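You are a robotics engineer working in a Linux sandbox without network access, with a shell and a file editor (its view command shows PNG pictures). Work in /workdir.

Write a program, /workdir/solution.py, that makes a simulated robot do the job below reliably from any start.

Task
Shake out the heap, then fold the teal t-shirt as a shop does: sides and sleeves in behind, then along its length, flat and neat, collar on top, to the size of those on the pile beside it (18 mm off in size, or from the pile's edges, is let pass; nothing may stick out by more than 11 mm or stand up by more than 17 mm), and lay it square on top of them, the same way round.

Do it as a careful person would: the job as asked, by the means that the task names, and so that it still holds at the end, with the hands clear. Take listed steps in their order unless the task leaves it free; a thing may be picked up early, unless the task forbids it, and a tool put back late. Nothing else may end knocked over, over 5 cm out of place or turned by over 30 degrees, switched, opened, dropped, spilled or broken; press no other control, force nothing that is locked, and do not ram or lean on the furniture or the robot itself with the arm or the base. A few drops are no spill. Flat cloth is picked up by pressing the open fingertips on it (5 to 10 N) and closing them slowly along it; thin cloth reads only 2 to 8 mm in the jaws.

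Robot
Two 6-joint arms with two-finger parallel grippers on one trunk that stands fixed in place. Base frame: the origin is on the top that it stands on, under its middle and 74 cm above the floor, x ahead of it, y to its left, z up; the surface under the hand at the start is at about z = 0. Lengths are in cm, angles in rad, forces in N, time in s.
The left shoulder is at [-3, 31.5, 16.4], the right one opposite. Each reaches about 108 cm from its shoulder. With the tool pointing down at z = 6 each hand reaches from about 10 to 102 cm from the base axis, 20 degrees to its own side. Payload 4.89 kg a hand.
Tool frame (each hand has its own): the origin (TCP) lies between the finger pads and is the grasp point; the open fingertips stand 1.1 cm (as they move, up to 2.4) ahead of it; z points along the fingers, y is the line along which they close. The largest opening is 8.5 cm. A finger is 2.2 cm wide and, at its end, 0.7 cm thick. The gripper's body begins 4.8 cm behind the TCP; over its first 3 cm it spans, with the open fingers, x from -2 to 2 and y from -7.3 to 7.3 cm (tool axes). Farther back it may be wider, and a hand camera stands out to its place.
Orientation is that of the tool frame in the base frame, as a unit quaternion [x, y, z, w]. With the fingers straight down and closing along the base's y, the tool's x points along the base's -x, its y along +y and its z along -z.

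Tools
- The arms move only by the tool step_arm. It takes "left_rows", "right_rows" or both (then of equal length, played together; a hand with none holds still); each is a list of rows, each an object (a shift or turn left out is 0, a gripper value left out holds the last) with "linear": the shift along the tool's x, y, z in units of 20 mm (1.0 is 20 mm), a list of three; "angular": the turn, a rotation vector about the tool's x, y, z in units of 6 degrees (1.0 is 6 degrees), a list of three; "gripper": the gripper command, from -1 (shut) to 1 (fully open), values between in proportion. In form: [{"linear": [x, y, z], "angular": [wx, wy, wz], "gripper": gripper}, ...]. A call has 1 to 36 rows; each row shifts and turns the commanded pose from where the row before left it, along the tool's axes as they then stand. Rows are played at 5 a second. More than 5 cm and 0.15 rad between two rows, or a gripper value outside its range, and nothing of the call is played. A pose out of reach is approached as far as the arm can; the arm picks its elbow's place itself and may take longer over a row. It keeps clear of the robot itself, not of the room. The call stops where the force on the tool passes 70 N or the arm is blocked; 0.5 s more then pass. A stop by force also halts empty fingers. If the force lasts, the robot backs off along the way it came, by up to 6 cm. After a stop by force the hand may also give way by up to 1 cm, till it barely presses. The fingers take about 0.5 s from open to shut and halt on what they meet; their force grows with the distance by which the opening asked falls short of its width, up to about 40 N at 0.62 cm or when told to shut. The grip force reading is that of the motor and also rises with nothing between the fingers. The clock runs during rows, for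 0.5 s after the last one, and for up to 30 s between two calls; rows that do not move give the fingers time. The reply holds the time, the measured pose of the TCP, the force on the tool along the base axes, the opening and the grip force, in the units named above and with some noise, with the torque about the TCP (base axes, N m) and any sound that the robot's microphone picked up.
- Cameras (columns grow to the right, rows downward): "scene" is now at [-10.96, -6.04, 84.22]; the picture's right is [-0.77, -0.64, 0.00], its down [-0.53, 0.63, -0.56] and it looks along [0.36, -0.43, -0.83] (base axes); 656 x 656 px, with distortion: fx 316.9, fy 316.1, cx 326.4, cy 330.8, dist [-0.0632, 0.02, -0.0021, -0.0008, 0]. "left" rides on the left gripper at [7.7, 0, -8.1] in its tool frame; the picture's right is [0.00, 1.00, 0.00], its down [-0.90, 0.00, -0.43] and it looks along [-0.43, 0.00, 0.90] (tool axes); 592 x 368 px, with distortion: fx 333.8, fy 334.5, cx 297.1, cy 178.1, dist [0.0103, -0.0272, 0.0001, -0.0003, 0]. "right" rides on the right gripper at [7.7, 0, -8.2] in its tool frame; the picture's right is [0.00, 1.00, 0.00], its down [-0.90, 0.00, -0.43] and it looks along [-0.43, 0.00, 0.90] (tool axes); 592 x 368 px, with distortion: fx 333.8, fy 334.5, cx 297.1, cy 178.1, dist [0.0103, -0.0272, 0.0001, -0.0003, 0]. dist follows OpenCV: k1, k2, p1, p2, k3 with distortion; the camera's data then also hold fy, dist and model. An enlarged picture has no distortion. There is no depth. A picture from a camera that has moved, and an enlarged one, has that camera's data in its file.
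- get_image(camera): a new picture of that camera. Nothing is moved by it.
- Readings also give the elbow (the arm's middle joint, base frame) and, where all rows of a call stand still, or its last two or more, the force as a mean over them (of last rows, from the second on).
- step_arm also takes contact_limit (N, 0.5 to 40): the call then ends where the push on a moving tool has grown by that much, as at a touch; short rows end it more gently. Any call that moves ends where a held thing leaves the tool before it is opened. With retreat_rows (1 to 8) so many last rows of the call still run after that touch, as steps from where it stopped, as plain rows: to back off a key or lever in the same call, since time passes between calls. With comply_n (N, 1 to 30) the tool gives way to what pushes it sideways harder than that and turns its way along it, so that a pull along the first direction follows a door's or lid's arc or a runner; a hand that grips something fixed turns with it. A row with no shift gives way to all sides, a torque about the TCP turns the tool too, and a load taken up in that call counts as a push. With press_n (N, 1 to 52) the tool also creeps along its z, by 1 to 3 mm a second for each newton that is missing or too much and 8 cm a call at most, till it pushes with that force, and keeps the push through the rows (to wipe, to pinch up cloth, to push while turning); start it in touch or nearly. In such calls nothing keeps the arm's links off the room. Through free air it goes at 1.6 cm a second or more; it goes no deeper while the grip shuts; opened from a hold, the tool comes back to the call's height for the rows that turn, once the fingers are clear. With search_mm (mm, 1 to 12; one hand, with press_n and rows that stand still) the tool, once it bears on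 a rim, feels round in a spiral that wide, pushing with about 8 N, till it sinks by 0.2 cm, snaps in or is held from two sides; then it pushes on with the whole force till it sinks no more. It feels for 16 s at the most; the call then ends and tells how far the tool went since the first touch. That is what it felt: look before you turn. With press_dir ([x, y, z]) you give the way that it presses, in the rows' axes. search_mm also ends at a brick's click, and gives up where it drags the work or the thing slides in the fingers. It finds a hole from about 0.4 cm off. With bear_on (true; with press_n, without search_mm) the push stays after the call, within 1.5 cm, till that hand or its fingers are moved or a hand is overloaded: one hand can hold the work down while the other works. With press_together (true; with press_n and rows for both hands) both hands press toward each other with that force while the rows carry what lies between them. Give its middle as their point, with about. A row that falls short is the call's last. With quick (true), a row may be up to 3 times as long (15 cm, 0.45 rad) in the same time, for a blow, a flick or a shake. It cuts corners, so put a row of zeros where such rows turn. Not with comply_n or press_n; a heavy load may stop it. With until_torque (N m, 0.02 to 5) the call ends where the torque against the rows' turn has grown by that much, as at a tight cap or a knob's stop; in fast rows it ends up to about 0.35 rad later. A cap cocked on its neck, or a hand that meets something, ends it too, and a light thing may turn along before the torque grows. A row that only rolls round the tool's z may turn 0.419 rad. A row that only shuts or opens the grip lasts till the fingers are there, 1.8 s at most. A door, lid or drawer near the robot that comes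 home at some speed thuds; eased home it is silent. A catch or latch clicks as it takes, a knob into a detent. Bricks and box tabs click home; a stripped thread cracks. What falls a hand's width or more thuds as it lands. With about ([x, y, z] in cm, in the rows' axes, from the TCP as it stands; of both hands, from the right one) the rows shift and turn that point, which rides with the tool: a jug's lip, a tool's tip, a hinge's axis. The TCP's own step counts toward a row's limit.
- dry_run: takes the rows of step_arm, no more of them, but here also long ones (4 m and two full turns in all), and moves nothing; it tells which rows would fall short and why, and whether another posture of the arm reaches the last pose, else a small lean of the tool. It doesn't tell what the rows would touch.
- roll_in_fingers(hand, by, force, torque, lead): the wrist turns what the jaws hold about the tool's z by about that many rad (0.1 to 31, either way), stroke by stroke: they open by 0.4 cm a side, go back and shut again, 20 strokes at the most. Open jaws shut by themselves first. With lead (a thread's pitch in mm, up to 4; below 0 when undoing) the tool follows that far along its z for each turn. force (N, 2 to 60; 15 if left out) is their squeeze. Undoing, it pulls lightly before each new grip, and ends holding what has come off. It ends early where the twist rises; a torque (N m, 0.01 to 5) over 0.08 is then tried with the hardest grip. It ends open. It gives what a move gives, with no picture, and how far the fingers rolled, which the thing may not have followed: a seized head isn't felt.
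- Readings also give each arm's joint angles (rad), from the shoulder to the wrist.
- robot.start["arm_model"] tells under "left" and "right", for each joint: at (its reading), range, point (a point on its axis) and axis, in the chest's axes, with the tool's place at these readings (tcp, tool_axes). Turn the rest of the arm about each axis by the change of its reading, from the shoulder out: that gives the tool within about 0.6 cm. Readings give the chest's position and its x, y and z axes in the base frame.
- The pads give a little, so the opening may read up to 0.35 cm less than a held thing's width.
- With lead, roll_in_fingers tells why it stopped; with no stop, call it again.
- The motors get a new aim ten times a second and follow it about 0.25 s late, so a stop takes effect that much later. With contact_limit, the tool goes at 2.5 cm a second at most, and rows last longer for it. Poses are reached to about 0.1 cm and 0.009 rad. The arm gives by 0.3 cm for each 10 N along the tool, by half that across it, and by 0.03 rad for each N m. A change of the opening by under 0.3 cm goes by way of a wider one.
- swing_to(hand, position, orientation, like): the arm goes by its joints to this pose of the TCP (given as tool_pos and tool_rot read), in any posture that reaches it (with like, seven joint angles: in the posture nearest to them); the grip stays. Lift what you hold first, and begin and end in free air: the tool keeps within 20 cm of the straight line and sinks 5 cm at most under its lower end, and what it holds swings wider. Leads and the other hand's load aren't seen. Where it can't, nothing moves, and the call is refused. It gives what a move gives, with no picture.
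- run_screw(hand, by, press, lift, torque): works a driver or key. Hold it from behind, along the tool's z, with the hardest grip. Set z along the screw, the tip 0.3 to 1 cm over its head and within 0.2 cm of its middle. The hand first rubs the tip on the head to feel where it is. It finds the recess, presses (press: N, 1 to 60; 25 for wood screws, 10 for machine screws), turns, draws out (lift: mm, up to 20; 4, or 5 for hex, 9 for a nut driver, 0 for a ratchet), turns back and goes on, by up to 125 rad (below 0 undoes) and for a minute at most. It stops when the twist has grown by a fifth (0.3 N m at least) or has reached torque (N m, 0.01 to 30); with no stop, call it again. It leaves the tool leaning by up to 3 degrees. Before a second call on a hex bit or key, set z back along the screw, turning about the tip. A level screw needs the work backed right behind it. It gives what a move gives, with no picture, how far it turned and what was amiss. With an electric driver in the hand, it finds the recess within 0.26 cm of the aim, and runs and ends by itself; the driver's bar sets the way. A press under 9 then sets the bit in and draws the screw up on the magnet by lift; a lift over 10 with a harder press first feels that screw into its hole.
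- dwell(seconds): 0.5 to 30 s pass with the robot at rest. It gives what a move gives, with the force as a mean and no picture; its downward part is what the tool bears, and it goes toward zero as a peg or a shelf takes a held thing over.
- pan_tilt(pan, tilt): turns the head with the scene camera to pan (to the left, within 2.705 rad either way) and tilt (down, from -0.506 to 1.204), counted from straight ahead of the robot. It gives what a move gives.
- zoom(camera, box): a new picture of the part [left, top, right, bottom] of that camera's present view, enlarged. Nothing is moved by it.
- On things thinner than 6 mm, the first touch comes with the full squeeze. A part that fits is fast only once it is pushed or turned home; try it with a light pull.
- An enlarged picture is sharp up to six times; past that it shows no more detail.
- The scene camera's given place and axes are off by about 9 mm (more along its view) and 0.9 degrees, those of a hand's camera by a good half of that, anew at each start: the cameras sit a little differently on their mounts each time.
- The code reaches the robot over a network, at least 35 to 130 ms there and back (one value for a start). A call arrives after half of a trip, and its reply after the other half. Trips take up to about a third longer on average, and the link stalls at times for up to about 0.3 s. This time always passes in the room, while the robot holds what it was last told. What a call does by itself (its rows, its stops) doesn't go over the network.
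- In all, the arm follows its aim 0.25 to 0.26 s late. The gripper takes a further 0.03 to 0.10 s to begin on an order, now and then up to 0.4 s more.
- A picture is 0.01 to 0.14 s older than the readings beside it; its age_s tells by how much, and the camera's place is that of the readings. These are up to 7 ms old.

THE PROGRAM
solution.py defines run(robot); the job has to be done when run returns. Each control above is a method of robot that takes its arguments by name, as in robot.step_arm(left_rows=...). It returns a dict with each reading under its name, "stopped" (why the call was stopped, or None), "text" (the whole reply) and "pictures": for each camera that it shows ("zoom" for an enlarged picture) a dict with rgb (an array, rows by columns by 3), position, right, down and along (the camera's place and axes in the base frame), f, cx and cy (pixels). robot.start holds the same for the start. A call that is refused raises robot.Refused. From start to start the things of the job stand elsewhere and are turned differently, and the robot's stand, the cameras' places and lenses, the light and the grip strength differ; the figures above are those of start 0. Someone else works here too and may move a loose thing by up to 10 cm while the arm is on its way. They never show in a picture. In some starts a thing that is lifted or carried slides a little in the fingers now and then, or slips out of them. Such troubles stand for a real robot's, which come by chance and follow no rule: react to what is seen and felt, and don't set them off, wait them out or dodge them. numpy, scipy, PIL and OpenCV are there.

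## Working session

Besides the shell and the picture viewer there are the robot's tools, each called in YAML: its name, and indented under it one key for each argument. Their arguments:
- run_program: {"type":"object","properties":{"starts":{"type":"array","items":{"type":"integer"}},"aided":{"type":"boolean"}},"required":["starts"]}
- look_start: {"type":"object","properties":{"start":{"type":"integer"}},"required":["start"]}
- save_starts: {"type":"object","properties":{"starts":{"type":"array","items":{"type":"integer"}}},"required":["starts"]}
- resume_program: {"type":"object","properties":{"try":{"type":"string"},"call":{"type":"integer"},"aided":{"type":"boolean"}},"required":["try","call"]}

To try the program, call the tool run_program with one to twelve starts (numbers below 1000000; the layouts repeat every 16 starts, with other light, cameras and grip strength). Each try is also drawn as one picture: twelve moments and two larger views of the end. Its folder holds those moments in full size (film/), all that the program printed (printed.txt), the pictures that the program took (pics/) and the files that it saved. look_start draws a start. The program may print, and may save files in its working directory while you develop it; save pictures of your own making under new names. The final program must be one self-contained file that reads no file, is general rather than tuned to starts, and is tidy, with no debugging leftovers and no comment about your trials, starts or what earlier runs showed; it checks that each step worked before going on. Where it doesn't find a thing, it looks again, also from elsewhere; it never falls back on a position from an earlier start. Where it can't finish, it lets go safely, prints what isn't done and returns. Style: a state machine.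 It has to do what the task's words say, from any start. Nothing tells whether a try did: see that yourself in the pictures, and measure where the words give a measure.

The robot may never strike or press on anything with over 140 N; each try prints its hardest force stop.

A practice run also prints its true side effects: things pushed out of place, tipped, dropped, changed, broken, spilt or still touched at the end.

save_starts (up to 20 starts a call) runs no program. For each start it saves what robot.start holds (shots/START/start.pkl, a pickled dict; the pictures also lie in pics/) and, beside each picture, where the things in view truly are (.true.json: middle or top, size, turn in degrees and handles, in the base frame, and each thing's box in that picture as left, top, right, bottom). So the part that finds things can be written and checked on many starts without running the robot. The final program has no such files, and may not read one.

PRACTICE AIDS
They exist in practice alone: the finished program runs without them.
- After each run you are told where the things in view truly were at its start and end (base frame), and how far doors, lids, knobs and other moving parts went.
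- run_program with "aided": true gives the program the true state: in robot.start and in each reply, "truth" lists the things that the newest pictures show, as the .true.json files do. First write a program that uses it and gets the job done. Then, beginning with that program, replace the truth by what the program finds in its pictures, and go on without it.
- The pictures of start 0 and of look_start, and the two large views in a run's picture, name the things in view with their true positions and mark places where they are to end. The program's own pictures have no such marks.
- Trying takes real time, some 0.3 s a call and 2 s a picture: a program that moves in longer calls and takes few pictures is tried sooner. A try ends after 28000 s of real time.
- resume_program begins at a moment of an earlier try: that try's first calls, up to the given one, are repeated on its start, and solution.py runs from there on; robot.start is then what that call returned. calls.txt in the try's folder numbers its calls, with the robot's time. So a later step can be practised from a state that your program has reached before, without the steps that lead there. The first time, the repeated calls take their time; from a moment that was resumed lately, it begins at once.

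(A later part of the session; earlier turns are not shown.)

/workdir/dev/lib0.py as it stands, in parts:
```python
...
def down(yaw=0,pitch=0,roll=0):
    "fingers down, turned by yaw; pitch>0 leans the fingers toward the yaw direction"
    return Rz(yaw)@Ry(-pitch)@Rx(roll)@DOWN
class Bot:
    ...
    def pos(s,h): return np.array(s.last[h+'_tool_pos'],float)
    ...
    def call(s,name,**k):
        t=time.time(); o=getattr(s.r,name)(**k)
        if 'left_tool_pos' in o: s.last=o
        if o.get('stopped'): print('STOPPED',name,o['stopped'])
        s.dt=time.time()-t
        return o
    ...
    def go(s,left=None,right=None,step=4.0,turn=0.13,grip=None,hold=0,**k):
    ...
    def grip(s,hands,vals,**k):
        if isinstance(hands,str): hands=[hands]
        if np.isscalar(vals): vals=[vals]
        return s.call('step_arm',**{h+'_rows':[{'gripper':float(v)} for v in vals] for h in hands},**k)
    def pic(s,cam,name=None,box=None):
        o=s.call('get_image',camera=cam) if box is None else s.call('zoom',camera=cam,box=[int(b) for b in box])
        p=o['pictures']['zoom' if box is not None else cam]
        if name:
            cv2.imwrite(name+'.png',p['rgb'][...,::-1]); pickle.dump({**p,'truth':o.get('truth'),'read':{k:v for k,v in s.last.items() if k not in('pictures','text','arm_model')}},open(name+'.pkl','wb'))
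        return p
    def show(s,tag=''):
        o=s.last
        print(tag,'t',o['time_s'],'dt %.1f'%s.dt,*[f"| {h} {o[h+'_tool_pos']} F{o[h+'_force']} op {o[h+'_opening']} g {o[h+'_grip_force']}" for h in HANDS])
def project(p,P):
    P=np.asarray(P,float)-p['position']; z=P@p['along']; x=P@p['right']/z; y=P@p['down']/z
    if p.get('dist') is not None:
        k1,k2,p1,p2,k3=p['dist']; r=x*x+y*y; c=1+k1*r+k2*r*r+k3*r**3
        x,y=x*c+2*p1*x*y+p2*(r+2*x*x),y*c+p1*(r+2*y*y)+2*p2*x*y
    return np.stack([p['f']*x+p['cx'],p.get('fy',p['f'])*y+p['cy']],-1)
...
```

View /workdir/runs/003_start0/film.png

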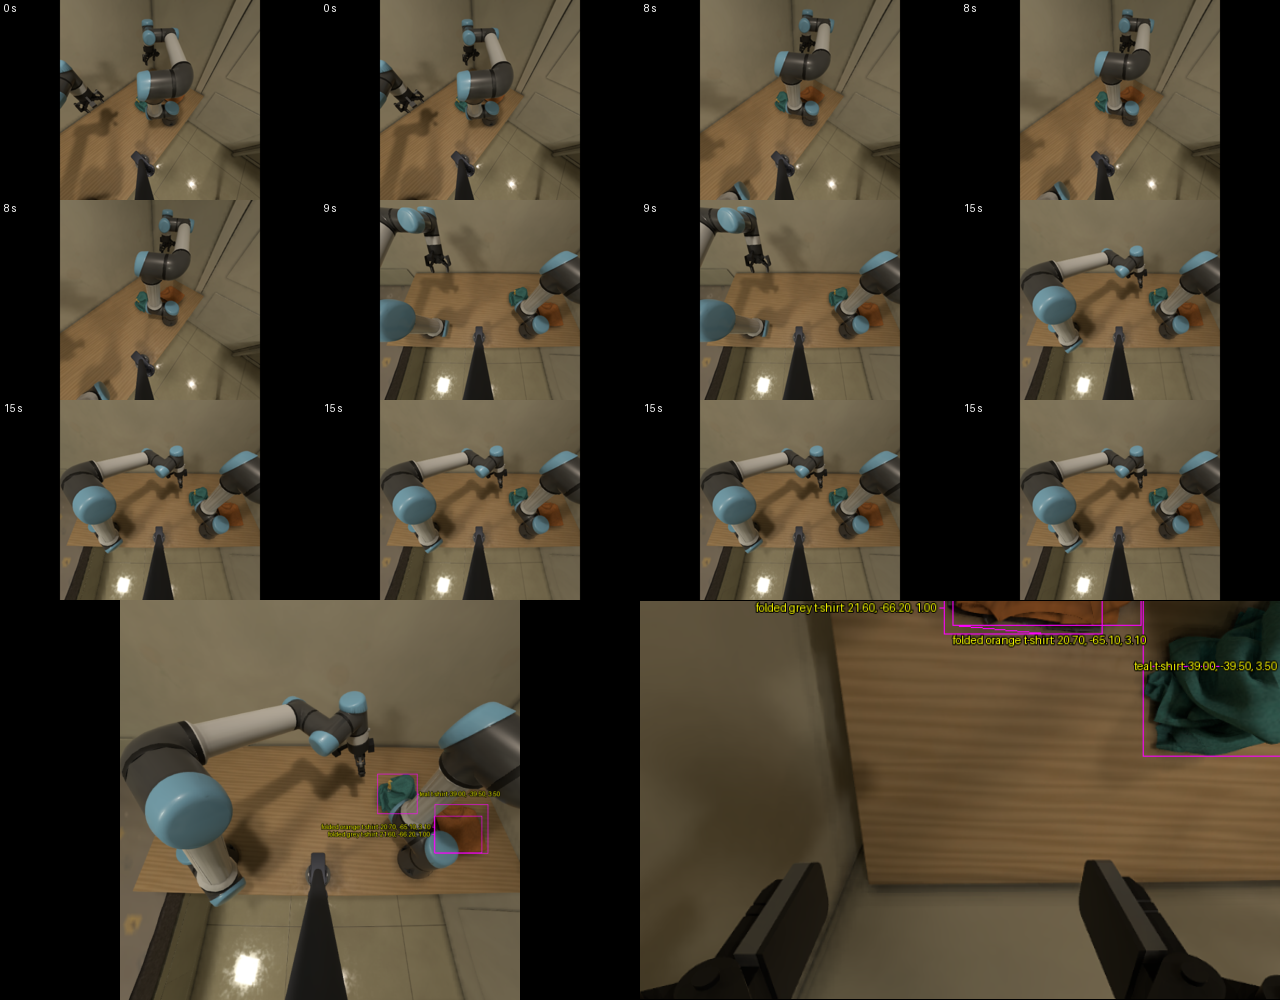

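```bash
cd /workdir; cat > dev/mont.py <<'EOF'
import sys, cv2, numpy as np, os
def mont(files,out,cols=3,W=600,H=None,gain=1.0,labels=None):
    ims=[]
    for k,f in enumerate(files):
        im=cv2.imread(f) if isinstance(f,str) else f
        if im is None: continue
        s=W/im.shape[1]
        if H: s=min(s,H/im.shape[0])
        im=cv2.resize(im,None,fx=s,fy=s,interpolation=cv2.INTER_AREA if s<1 else cv2.INTER_CUBIC)
        if gain!=1: im=np.clip(255*(im/255.)**(1/gain),0,255).astype(np.uint8)
        lab=labels[k] if labels else (os.path.basename(f)[:-4] if isinstance(f,str) else str(k))
        cv2.putText(im,lab,(4,14),0,0.45,(0,255,255),1); ims.append(im)
    rows=[]
    for r in range(0,len(ims),cols):
        g=ims[r:r+cols]; h=max(i.shape[0] for i in g)
        row=np.zeros((h,W*min(cols,len(ims)),3),np.uint8)
        for k,i in enumerate(g): row[:i.shape[0],k*W:k*W+i.shape[1]]=i[:,:W]
        rows.append(row)
    cv2.imwrite(out,np.vstack(rows))
if __name__=='__main__':
    cols,W,gain=int(sys.argv[1]),int(sys.argv[2]),float(sys.argv[3])
    mont(sys.argv[4:],'/workdir/pics/m.png',cols,W,gain=gain)
EOF
python3 dev/mont.py 3 600 1.3 runs/003_start0/{pile,heap_top,heap_l0,heap_l1,heap_topz,scene0}.png
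```

```text
(no output)
```

View /workdir/pics/m.png

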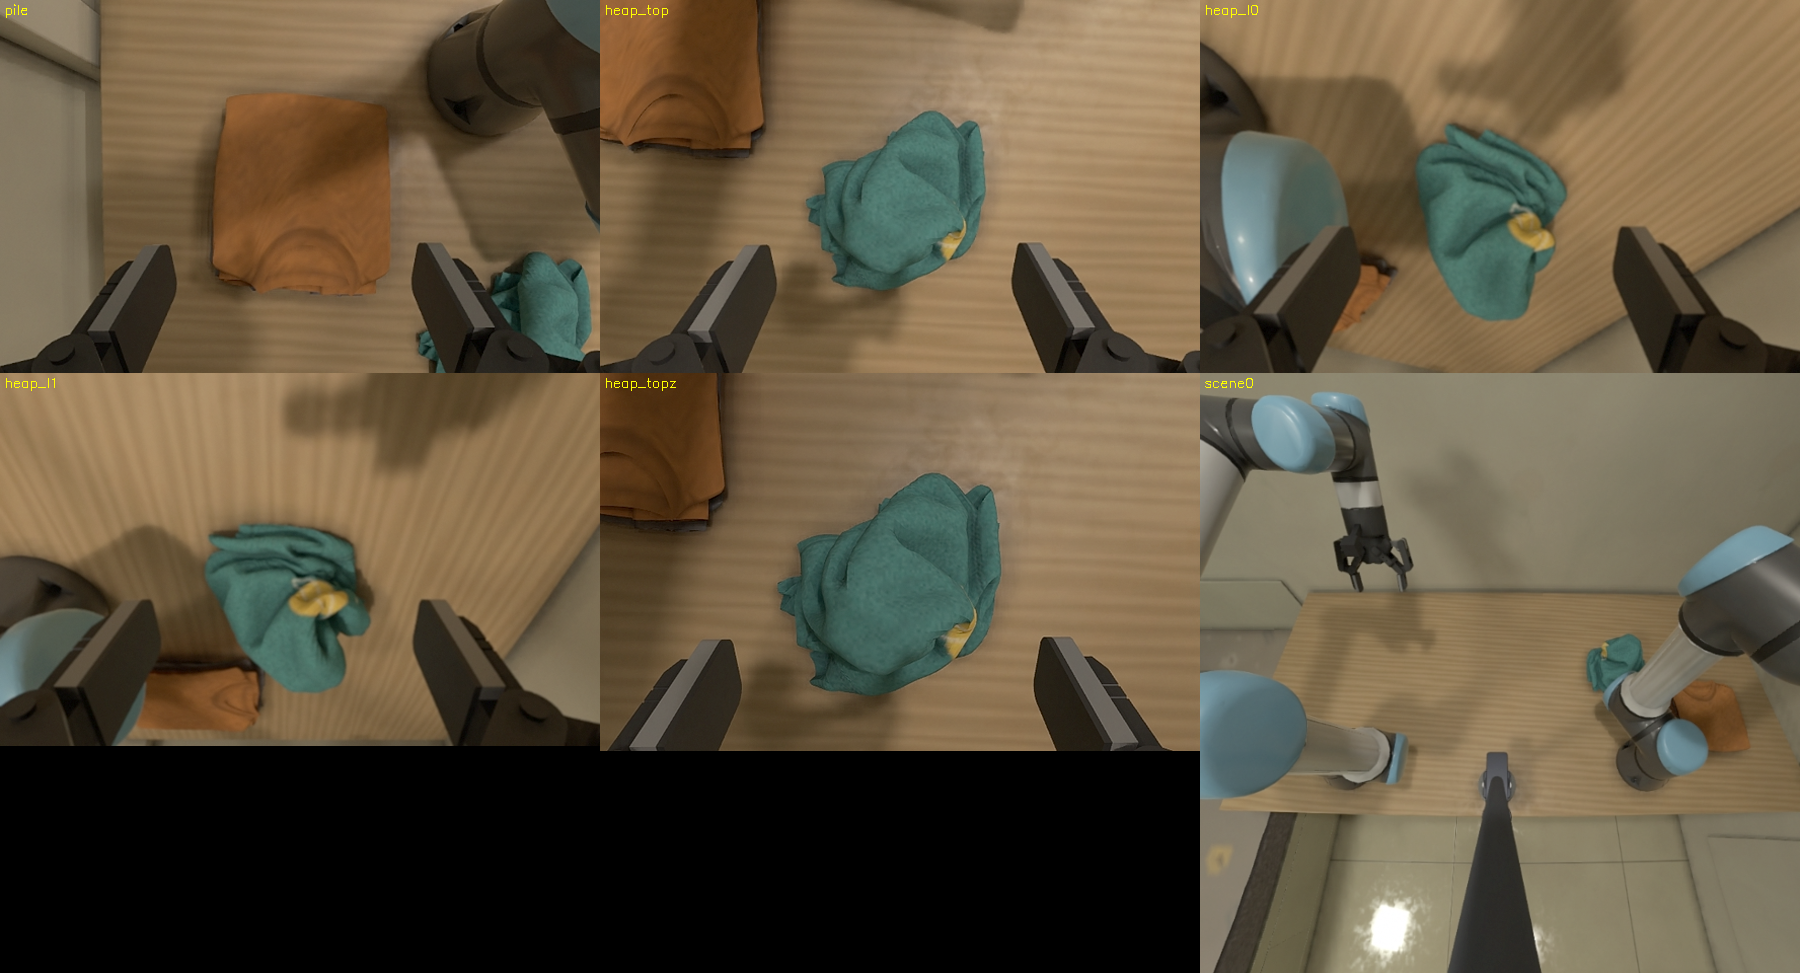

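```bash
cd /workdir; cat > dev/e2.py <<'EOF'
def run(robot):
    b=Bot(robot)
    b.go(left=([35,30,40],down(0,0)),right=([39,-39.5,20],down(0,0))); b.show('a')
    b.go(right=[39,-39.5,4],step=2,contact_limit=6); b.show('touch')
    b.pic('right','p0')
    b.grip('right',[0.5,0,-0.5,-1,-1]); b.show('closed')
    b.go(right=[39,-35,40]); b.show('up')
    b.go(right=[42,-10,62]); b.show('up')
    b.call('pan_tilt',pan=0,tilt=0.8)
    b.pic('scene','s1')
    o=b.pic('scene','s1z',box=[200,120,520,520]); print(b.last['truth'])
    b.go(left=([35,35,35],down(-90,65))); b.show('left')
    b.pic('left','l1')
    for k in range(3):
        b.go(right=(b.pos('right'),down(45*(k+1)-0)))
        b.pic('scene',f's2z{k}',box=[200,120,520,520]);  b.pic('left',f'l2{k}')
    o=b.call('dwell',seconds=2); b.show('dwell')
EOF
cat dev/lib0.py dev/e2.py > solution.py
```

```text
(no output)
```

run_program:
  starts: [0]
  aided: true

```text
start 0: the program ran to its end; ended at 34 s after 21 calls; force stops 0; side effects: planet tee is still touched; picture: runs/004_start0/film.png
truly, at the start (base frame, cm): teal t-shirt middle [39.0, -39.5, 3.5]; folded orange t-shirt middle [20.7, -65.1, 3.1], turned -93.0 degrees; folded grey t-shirt middle [21.6, -66.2, 1.0], turned -95.0 degrees
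truly, at the end (base frame, cm): teal t-shirt middle [41.9, -10.0, 54.9]
a t 2.5 dt 1.7 | left [34.85, 29.8, 39.95] F[-0.2, -0.1, -0.5] op 8.51 g 0.0 | right [38.98, -39.33, 19.85] F[-0.9, 0.0, -0.5] op 8.51 g 0.0
touch t 9.4 dt 48.5 | left [34.89, 29.78, 39.96] F[-0.4, 0.2, -0.9] op 8.51 g 0.1 | right [39.14, -39.5, 4.02] F[-0.6, 0.1, 2.6] op 8.51 g 0.5
closed t 12.8 dt 57.2 | left [34.89, 29.78, 39.96] F[-0.8, -0.1, -0.1] op 8.51 g 0.0 | right [39.17, -39.52, 4.19] F[0.4, -2.1, 8.4] op 1.71 g 35.7
up t 15.4 dt 56.4 | left [34.89, 29.77, 39.96] F[0.4, -0.2, 0.6] op 8.51 g 0.1 | right [38.61, -34.83, 39.84] F[0.1, -0.7, -1.6] op 1.65 g 33.3
up t 17.9 dt 51.1 | left [34.89, 29.78, 39.96] F[-0.1, 0.1, -0.1] op 8.51 g 0.0 | right [41.9, -9.98, 61.78] F[0.3, -0.9, -1.1] op 1.65 g 32.9
[{'name': 'teal t-shirt', 'centre': [42.1, -10.1, 55.6], 'corners': [[50.9, -5.3, 49.9], [32.4, -7.7, 46.6], [33.3, -14.7, 49.2], [51.6, -15.6, 52.2]], 'top_z': 64.8}]
left t 23.6 dt 81.7 | left [35.1, 35.2, 34.94] F[0.2, 0.3, 0.1] op 8.51 g 0.0 | right [41.94, -10.04, 61.79] F[0.2, -0.3, -0.7] op 1.65 g 33.1
dwell t 33.5 dt 42.5 | left [35.1, 35.2, 34.93] F[-0.1, -0.5, 0.3] op 8.51 g 0.0 | right [42.12, -10.04, 61.97] F[0.0, 1.1, -1.6] op 1.51 g 25.8
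```

```bash
cd /workdir; d=$(ls -d runs/* | tail -1); python3 dev/mont.py 4 480 1.3 $d/{s1z,s2z0,s2z1,s2z2,l1,l20,l21,l22,p0,s1}.png
```

```text
(no output)
```

View /workdir/pics/m.png

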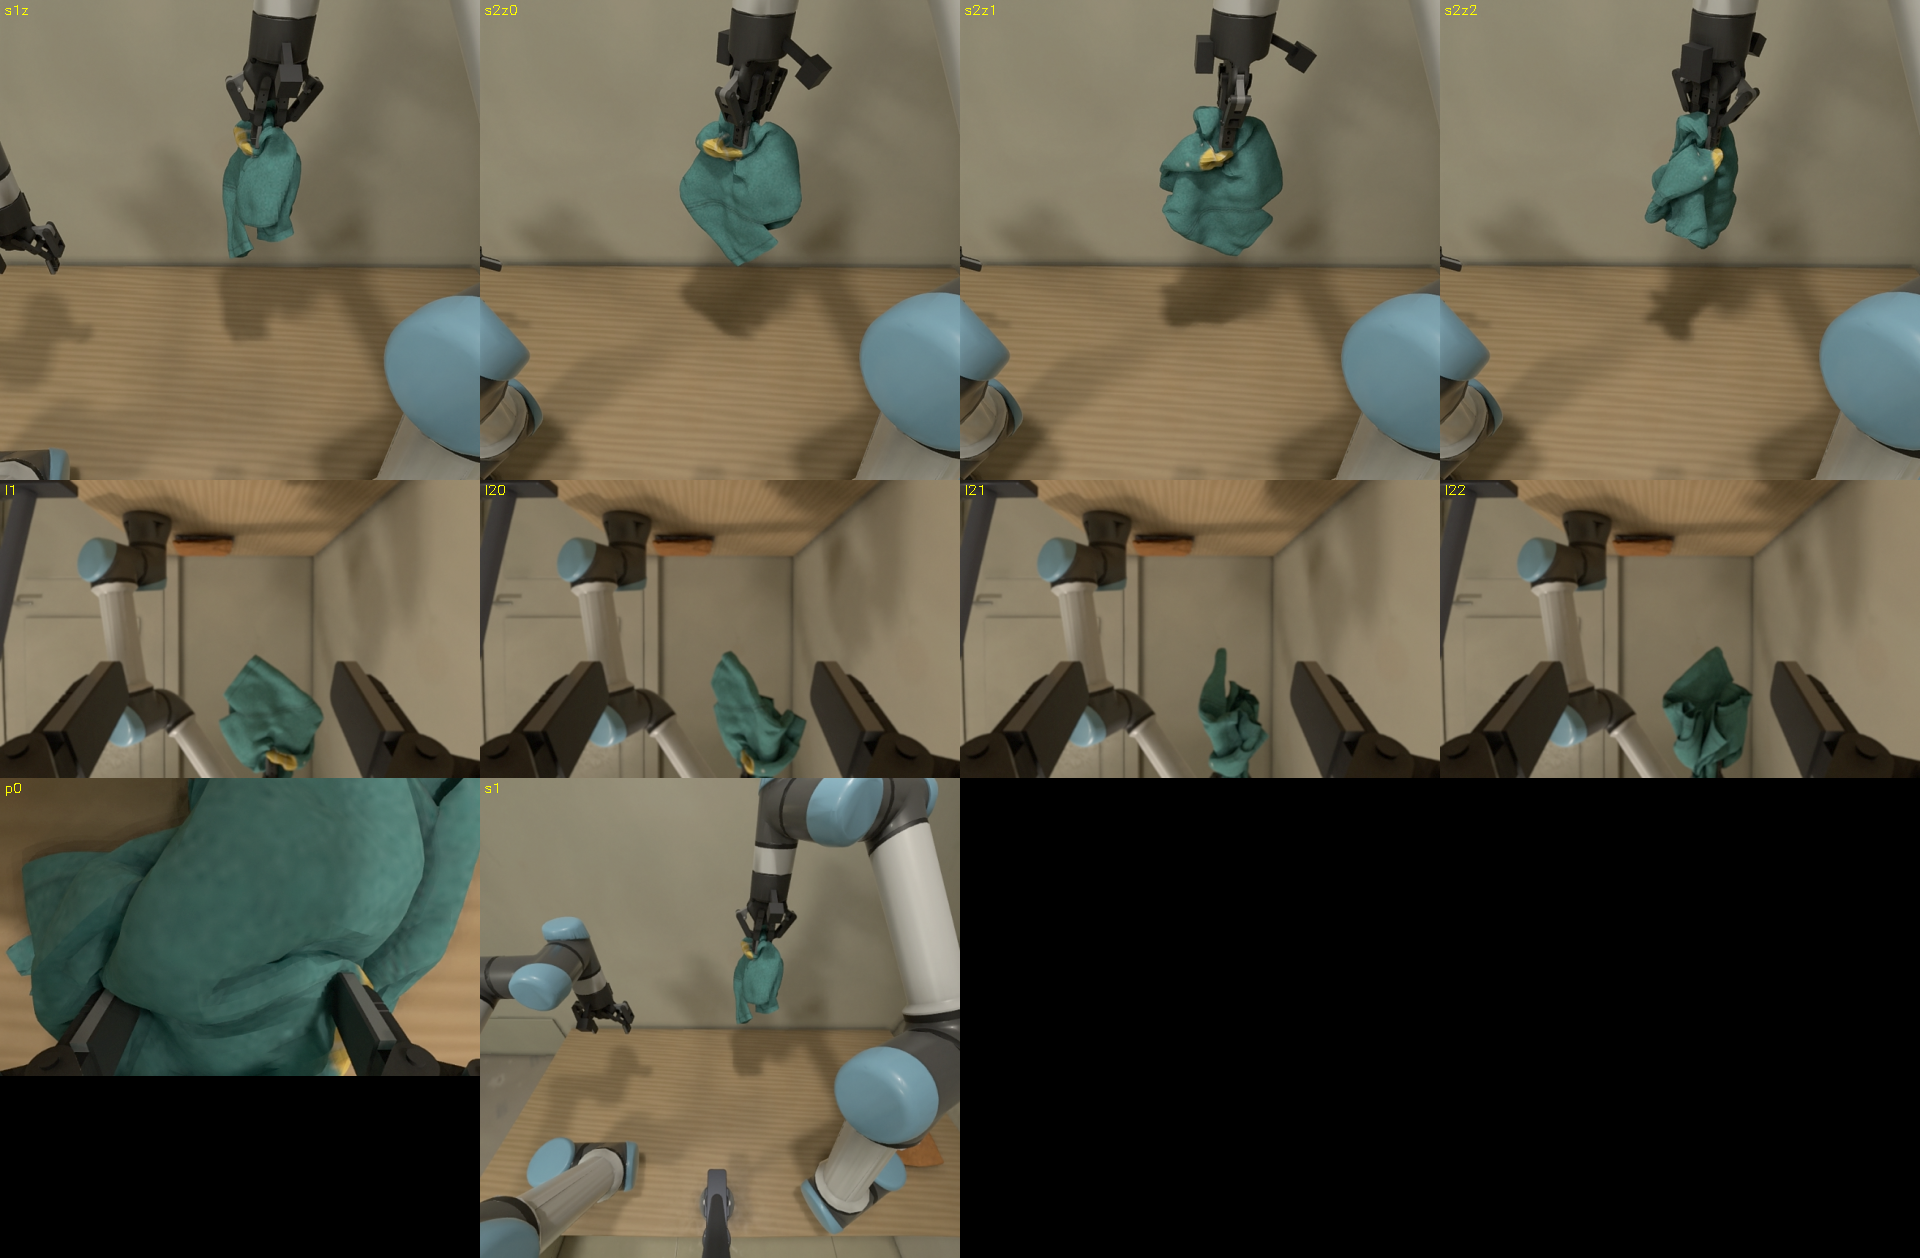

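```bash
cd /workdir; which gcc g++ cc clang tcc rustc go as ld; python3 -c "
import pkgutil; print(sorted(m.name for m in pkgutil.iter_modules() if 'site-packages' in str(m.module_finder.path)))"; lscpu | head -20; cat runs/004_start0/calls.txt
cat > dev/topview.py <<'EOF'
exec(open('/workdir/dev/lib0.py').read())
def ortho(p,x0,x1,y0,y1,res=0.25,z=0):
    xs=np.arange(x1,x0,-res); ys=np.arange(y1,y0,-res)
    X,Y=np.meshgrid(xs,ys,indexing='ij'); P=np.stack([X,Y,np.full_like(X,z)],-1)
    uv=project(p,P).astype(np.float32); d=(P-p['position']); ok=(d@p['along'])>0.45*np.linalg.norm(d,axis=-1)
    uv[~ok]=-1
    return cv2.remap(p['rgb'],uv[...,0],uv[...,1],cv2.INTER_LINEAR)
EOF
python3 - <<'EOF'
exec(open('/workdir/dev/topview.py').read())
ims=[]
for i in range(16):
    s=pickle.load(open(f'/workdir/shots/{i}/start.pkl','rb'))
    im=ortho(s['pictures']['scene'],-40,100,-120,100,0.45)[...,::-1].copy()
    for x in range(-40,100,20): cv2.line(im,(0,int((100-x)/.45)),(1000,int((100-x)/.45)),(0,255,255) if x==0 else (200,200,200),1)
    for y in range(-120,100,20): cv2.line(im,(int((100-y)/.45),0),(int((100-y)/.45),1000),(0,255,255) if y==0 else (200,200,200),1)
    cv2.putText(im,str(i),(5,25),0,0.9,(0,255,255),2); ims.append(im)
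cv2.imwrite('/workdir/pics/m.png',np.vstack([np.hstack(ims[r*4:r*4+4]) for r in range(4)]))
EOF
```

```text
['OpenGL', 'PIL', 'absl', 'etils', 'fsspec', 'glfw', 'importlib_resources', 'mujoco', 'numpy', 'scipy', 'typing_extensions', 'zipp']
1 2.5 s step_arm
2 9.4 s step_arm
3 9.5 s get_image
4 12.8 s step_arm
5 15.4 s step_arm
6 17.9 s step_arm
7 19.6 s pan_tilt
8 19.7 s get_image
9 19.9 s zoom
10 23.6 s step_arm
11 23.7 s get_image
12 25.8 s step_arm
13 25.9 s zoom
14 26.1 s get_image
15 28.2 s step_arm
16 28.3 s zoom
17 28.5 s get_image
18 30.5 s step_arm
19 30.7 s zoom
20 30.9 s get_image
21 33.5 s dwellwhich: no gcc in (/usr/local/sbin:/usr/local/bin:/usr/sbin:/usr/bin:/sbin:/bin)
which: no g++ in (/usr/local/sbin:/usr/local/bin:/usr/sbin:/usr/bin:/sbin:/bin)
which: no cc in (/usr/local/sbin:/usr/local/bin:/usr/sbin:/usr/bin:/sbin:/bin)
which: no clang in (/usr/local/sbin:/usr/local/bin:/usr/sbin:/usr/bin:/sbin:/bin)
which: no tcc in (/usr/local/sbin:/usr/local/bin:/usr/sbin:/usr/bin:/sbin:/bin)
which: no rustc in (/usr/local/sbin:/usr/local/bin:/usr/sbin:/usr/bin:/sbin:/bin)
which: no go in (/usr/local/sbin:/usr/local/bin:/usr/sbin:/usr/bin:/sbin:/bin)
which: no as in (/usr/local/sbin:/usr/local/bin:/usr/sbin:/usr/bin:/sbin:/bin)
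which: no ld in (/usr/local/sbin:/usr/local/bin:/usr/sbin:/usr/bin:/sbin:/bin)
bash: lscpu: command not found
```

View /workdir/pics/m.png

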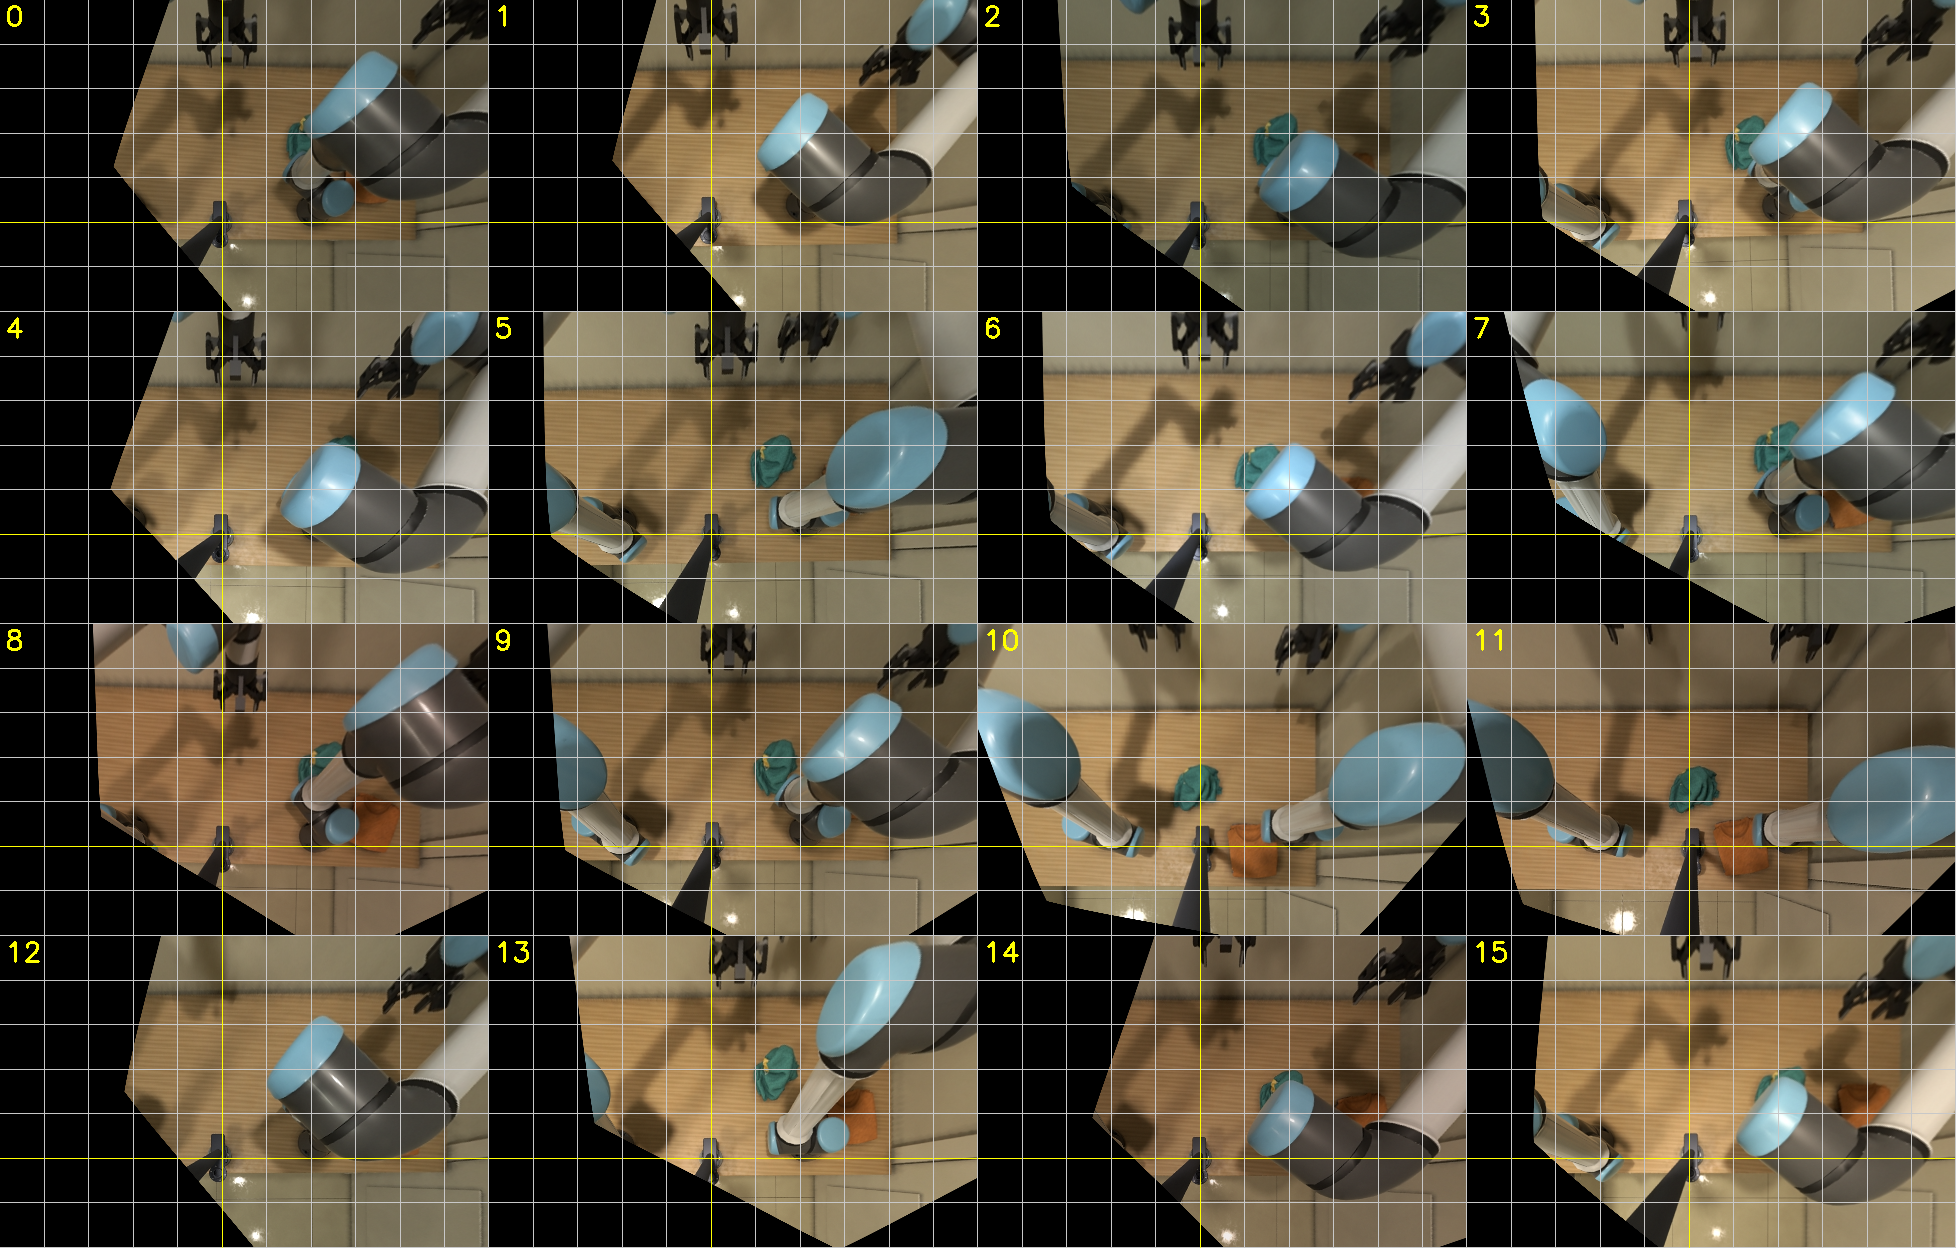

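```bash
cd /workdir; python3 -c "import mujoco; print(mujoco.__version__)"; cat > dev/e3.py <<'EOF'
def run(robot):
    b=Bot(robot); print('wall',time.time()%10000, os.getpid())
    b.call('pan_tilt',pan=0,tilt=1.1)
    b.go(left=([36,35,40],down(0,0)),right=([36,-30,40],down(0,0))); b.show('a')
    # commanded pose tracked by dead reckoning versus taken from the readings
    for k in range(2):
        for sgn in (1,-1):
            robot_rows=[{'linear':[0,2*sgn,0]}]*5
            b.call('step_arm',left_rows=robot_rows); print(b.last['left_tool_pos'],b.last['left_tool_rot'])
            b.call('step_arm',left_rows=[{}]); print('  ',b.last['left_tool_pos'],b.last['left_tool_rot'])
    b.pic('scene','scene0')
    print('wall',time.time()%10000)
EOF
cat dev/lib0.py dev/e3.py > solution.py
```

```text
3.10.0
```

run_program:
  starts: [1,4,5,10,11,13]
  aided: true

```text
start 1: the program ran to its end; ended at 14 s after 11 calls; force stops 0; side effects: none; picture: runs/005_start1/film.png
truly, at the start (base frame, cm): teal t-shirt middle [31.0, -33.6, 3.5]; folded orange t-shirt middle [19.2, -62.9, 3.1], turned -81.0 degrees; folded grey t-shirt middle [20.6, -62.9, 1.0], turned -84.0 degrees
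truly, at the end (base frame, cm): teal t-shirt middle [31.0, -33.6, 3.5]
wall 2369.89755320549 1138
a t 4.2 dt 1.9 | left [36.02, 35.12, 40.01] F[-0.1, 0.0, -0.4] op 8.52 g 0.0 | right [35.7, -30.08, 40.15] F[-0.4, 0.1, 0.5] op 8.52 g 0.1
[36.02, 55.21, 39.92] [0.0, 1.0, -0.003, 0.001]
   [36.04, 55.17, 39.92] [0.0, 1.0, 0.0, 0.0]
[36.13, 35.08, 40.05] [0.0, 1.0, 0.003, 0.0]
   [36.12, 35.06, 40.06] [0.0, 1.0, 0.0, 0.0]
[35.87, 54.96, 39.89] [0.0, 1.0, -0.003, 0.001]
   [35.88, 54.93, 39.89] [0.0, 1.0, 0.0, 0.0]
[35.99, 34.89, 40.05] [0.0, 1.0, 0.003, 0.0]
   [35.96, 34.89, 40.03] [0.0, 1.0, 0.0, 0.0]
wall 2385.1726388931274

start 4: the program ran to its end; ended at 14 s after 11 calls; force stops 0; side effects: none; picture: runs/005_start4/film.png
truly, at the start (base frame, cm): teal t-shirt middle [32.7, -47.1, 3.5]
truly, at the end (base frame, cm): teal t-shirt middle [32.7, -47.1, 3.5]
wall 2369.925501346588 1135
a t 4.5 dt 2.2 | left [35.92, 35.15, 39.85] F[-0.1, -0.5, -0.1] op 8.51 g 0.0 | right [35.92, -29.96, 39.94] F[0.0, 0.0, 0.6] op 8.55 g 0.1
[35.87, 55.2, 39.92] [0.0, 1.0, -0.003, 0.0]
   [35.82, 55.19, 39.95] [0.0, 1.0, 0.0, 0.0]
[35.8, 34.82, 39.99] [0.0, 1.0, 0.003, 0.0]
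   [35.82, 34.86, 39.99] [0.0, 1.0, 0.0, 0.0]
[35.87, 54.87, 39.96] [0.0, 1.0, -0.003, 0.0]
   [35.9, 54.82, 39.95] [0.0, 1.0, 0.0, 0.0]
[35.91, 34.8, 40.03] [0.0, 1.0, 0.002, 0.0]
   [35.92, 34.84, 40.02] [0.0, 1.0, 0.0, 0.0]
wall 2385.154939889908

start 5: the program ran to its end; ended at 14 s after 11 calls; force stops 0; side effects: none; picture: runs/005_start5/film.png
truly, at the start (base frame, cm): teal t-shirt middle [32.1, -26.9, 3.5]
truly, at the end (base frame, cm): teal t-shirt middle [32.1, -26.9, 3.5]
wall 2369.938623905182 1141
a t 4.4 dt 2.0 | left [35.85, 35.01, 40.02] F[-0.5, 0.8, 0.5] op 8.53 g 0.0 | right [36.02, -30.17, 39.87] F[0.6, -0.2, 0.5] op 8.51 g 0.0
[35.86, 54.97, 39.93] [0.0, 1.0, -0.003, 0.001]
   [35.9, 54.96, 39.93] [0.0, 1.0, 0.0, 0.0]
[35.84, 35.12, 39.9] [0.0, 1.0, 0.003, 0.0]
   [35.84, 35.15, 39.89] [0.0, 1.0, 0.0, 0.0]
[35.7, 54.99, 39.75] [0.0, 1.0, -0.003, 0.0]
   [35.71, 54.97, 39.74] [0.0, 1.0, 0.0, 0.0]
[35.87, 35.02, 39.95] [0.0, 1.0, 0.003, 0.0]
   [35.88, 35.06, 39.93] [0.0, 1.0, 0.0, 0.0]
wall 2384.7084727287292

start 10: the program ran to its end; ended at 13 s after 11 calls; force stops 0; side effects: none; picture: runs/005_start10/film.png
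truly, at the start (base frame, cm): teal t-shirt middle [26.3, 2.7, 3.5]
truly, at the end (base frame, cm): teal t-shirt middle [26.3, 2.7, 3.5]
wall 2393.927687883377 1189
a t 3.4 dt 1.7 | left [36.02, 34.92, 40.02] F[-0.3, -0.2, -0.2] op 8.53 g 0.2 | right [36.02, -29.98, 40.02] F[-0.2, 0.7, -0.9] op 8.55 g 0.0
[36.04, 54.91, 40.09] [0.0, 1.0, -0.003, 0.0]
   [36.04, 54.93, 40.1] [0.0, 1.0, 0.0, 0.0]
[35.93, 34.93, 40.08] [0.0, 1.0, 0.003, 0.0]
   [35.91, 34.92, 40.11] [0.0, 1.0, -0.001, 0.0]
[35.94, 54.91, 40.0] [0.0, 1.0, -0.003, 0.0]
   [35.95, 54.94, 39.99] [0.0, 1.0, 0.0, 0.0]
[35.85, 34.9, 40.0] [0.0, 1.0, 0.003, 0.0]
   [35.86, 34.95, 40.0] [0.0, 1.0, -0.001, 0.0]
wall 2407.834048986435

start 11: the program ran to its end; ended at 13 s after 11 calls; force stops 0; side effects: none; picture: runs/005_start11/film.png
truly, at the start (base frame, cm): teal t-shirt middle [26.0, -0.3, 3.5]
truly, at the end (base frame, cm): teal t-shirt middle [26.0, -0.3, 3.5]
wall 2392.130741596222 1152
a t 3.3 dt 1.7 | left [35.82, 35.04, 39.82] F[0.4, -0.3, -0.3] op 8.52 g 0.1 | right [35.92, -29.92, 40.11] F[-0.4, -0.2, -0.2] op 8.51 g 0.1
[35.84, 55.24, 40.13] [0.0, 1.0, -0.003, 0.001]
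   [35.86, 55.2, 40.12] [0.0, 1.0, 0.0, 0.0]
[35.82, 35.0, 40.23] [0.0, 1.0, 0.001, 0.0]
   [35.84, 35.03, 40.23] [0.0, 1.0, 0.0, 0.0]
[35.75, 54.96, 39.96] [0.0, 1.0, -0.003, 0.001]
   [35.77, 54.93, 39.95] [0.0, 1.0, 0.0, 0.0]
[36.13, 35.0, 39.94] [0.0, 1.0, 0.003, 0.0]
   [36.14, 35.0, 39.93] [0.0, 1.0, 0.0, 0.0]
wall 2406.066823244095

start 13: the program ran to its end; ended at 14 s after 11 calls; force stops 0; side effects: none; picture: runs/005_start13/film.png
truly, at the start (base frame, cm): teal t-shirt middle [37.4, -28.4, 3.5]
truly, at the end (base frame, cm): teal t-shirt middle [37.4, -28.4, 3.5]
wall 2369.8791749477386 1131
a t 4.3 dt 2.2 | left [35.91, 34.93, 40.03] F[0.4, -0.4, 0.5] op 8.51 g 0.0 | right [35.85, -30.02, 40.04] F[-0.1, -0.6, 0.3] op 8.51 g 0.1
[35.92, 55.0, 40.02] [0.0, 1.0, -0.003, 0.001]
   [35.95, 54.96, 40.03] [0.0, 1.0, -0.001, 0.0]
[35.88, 34.9, 39.98] [0.0, 1.0, 0.003, 0.0]
   [35.89, 34.95, 39.97] [0.0, 1.0, -0.001, 0.0]
[35.84, 54.94, 40.07] [0.0, 1.0, -0.003, 0.001]
   [35.85, 54.91, 40.07] [0.0, 1.0, -0.001, 0.0]
[35.89, 34.84, 40.06] [0.0, 1.0, 0.003, 0.0]
   [35.92, 34.83, 40.08] [0.0, 1.0, -0.001, 0.0]
wall 2384.26296544075
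```

```bash
cd /workdir; grep wall runs/*/printed.txt
```

```text
runs/005_start1/printed.txt:wall 2369.89755320549 1138
runs/005_start1/printed.txt:wall 2385.1726388931274
runs/005_start10/printed.txt:wall 2393.927687883377 1189
runs/005_start10/printed.txt:wall 2407.834048986435
runs/005_start11/printed.txt:wall 2392.130741596222 1152
runs/005_start11/printed.txt:wall 2406.066823244095
runs/005_start13/printed.txt:wall 2369.8791749477386 1131
runs/005_start13/printed.txt:wall 2384.26296544075
runs/005_start4/printed.txt:wall 2369.925501346588 1135
runs/005_start4/printed.txt:wall 2385.154939889908
runs/005_start5/printed.txt:wall 2369.938623905182 1141
runs/005_start5/printed.txt:wall 2384.7084727287292
```

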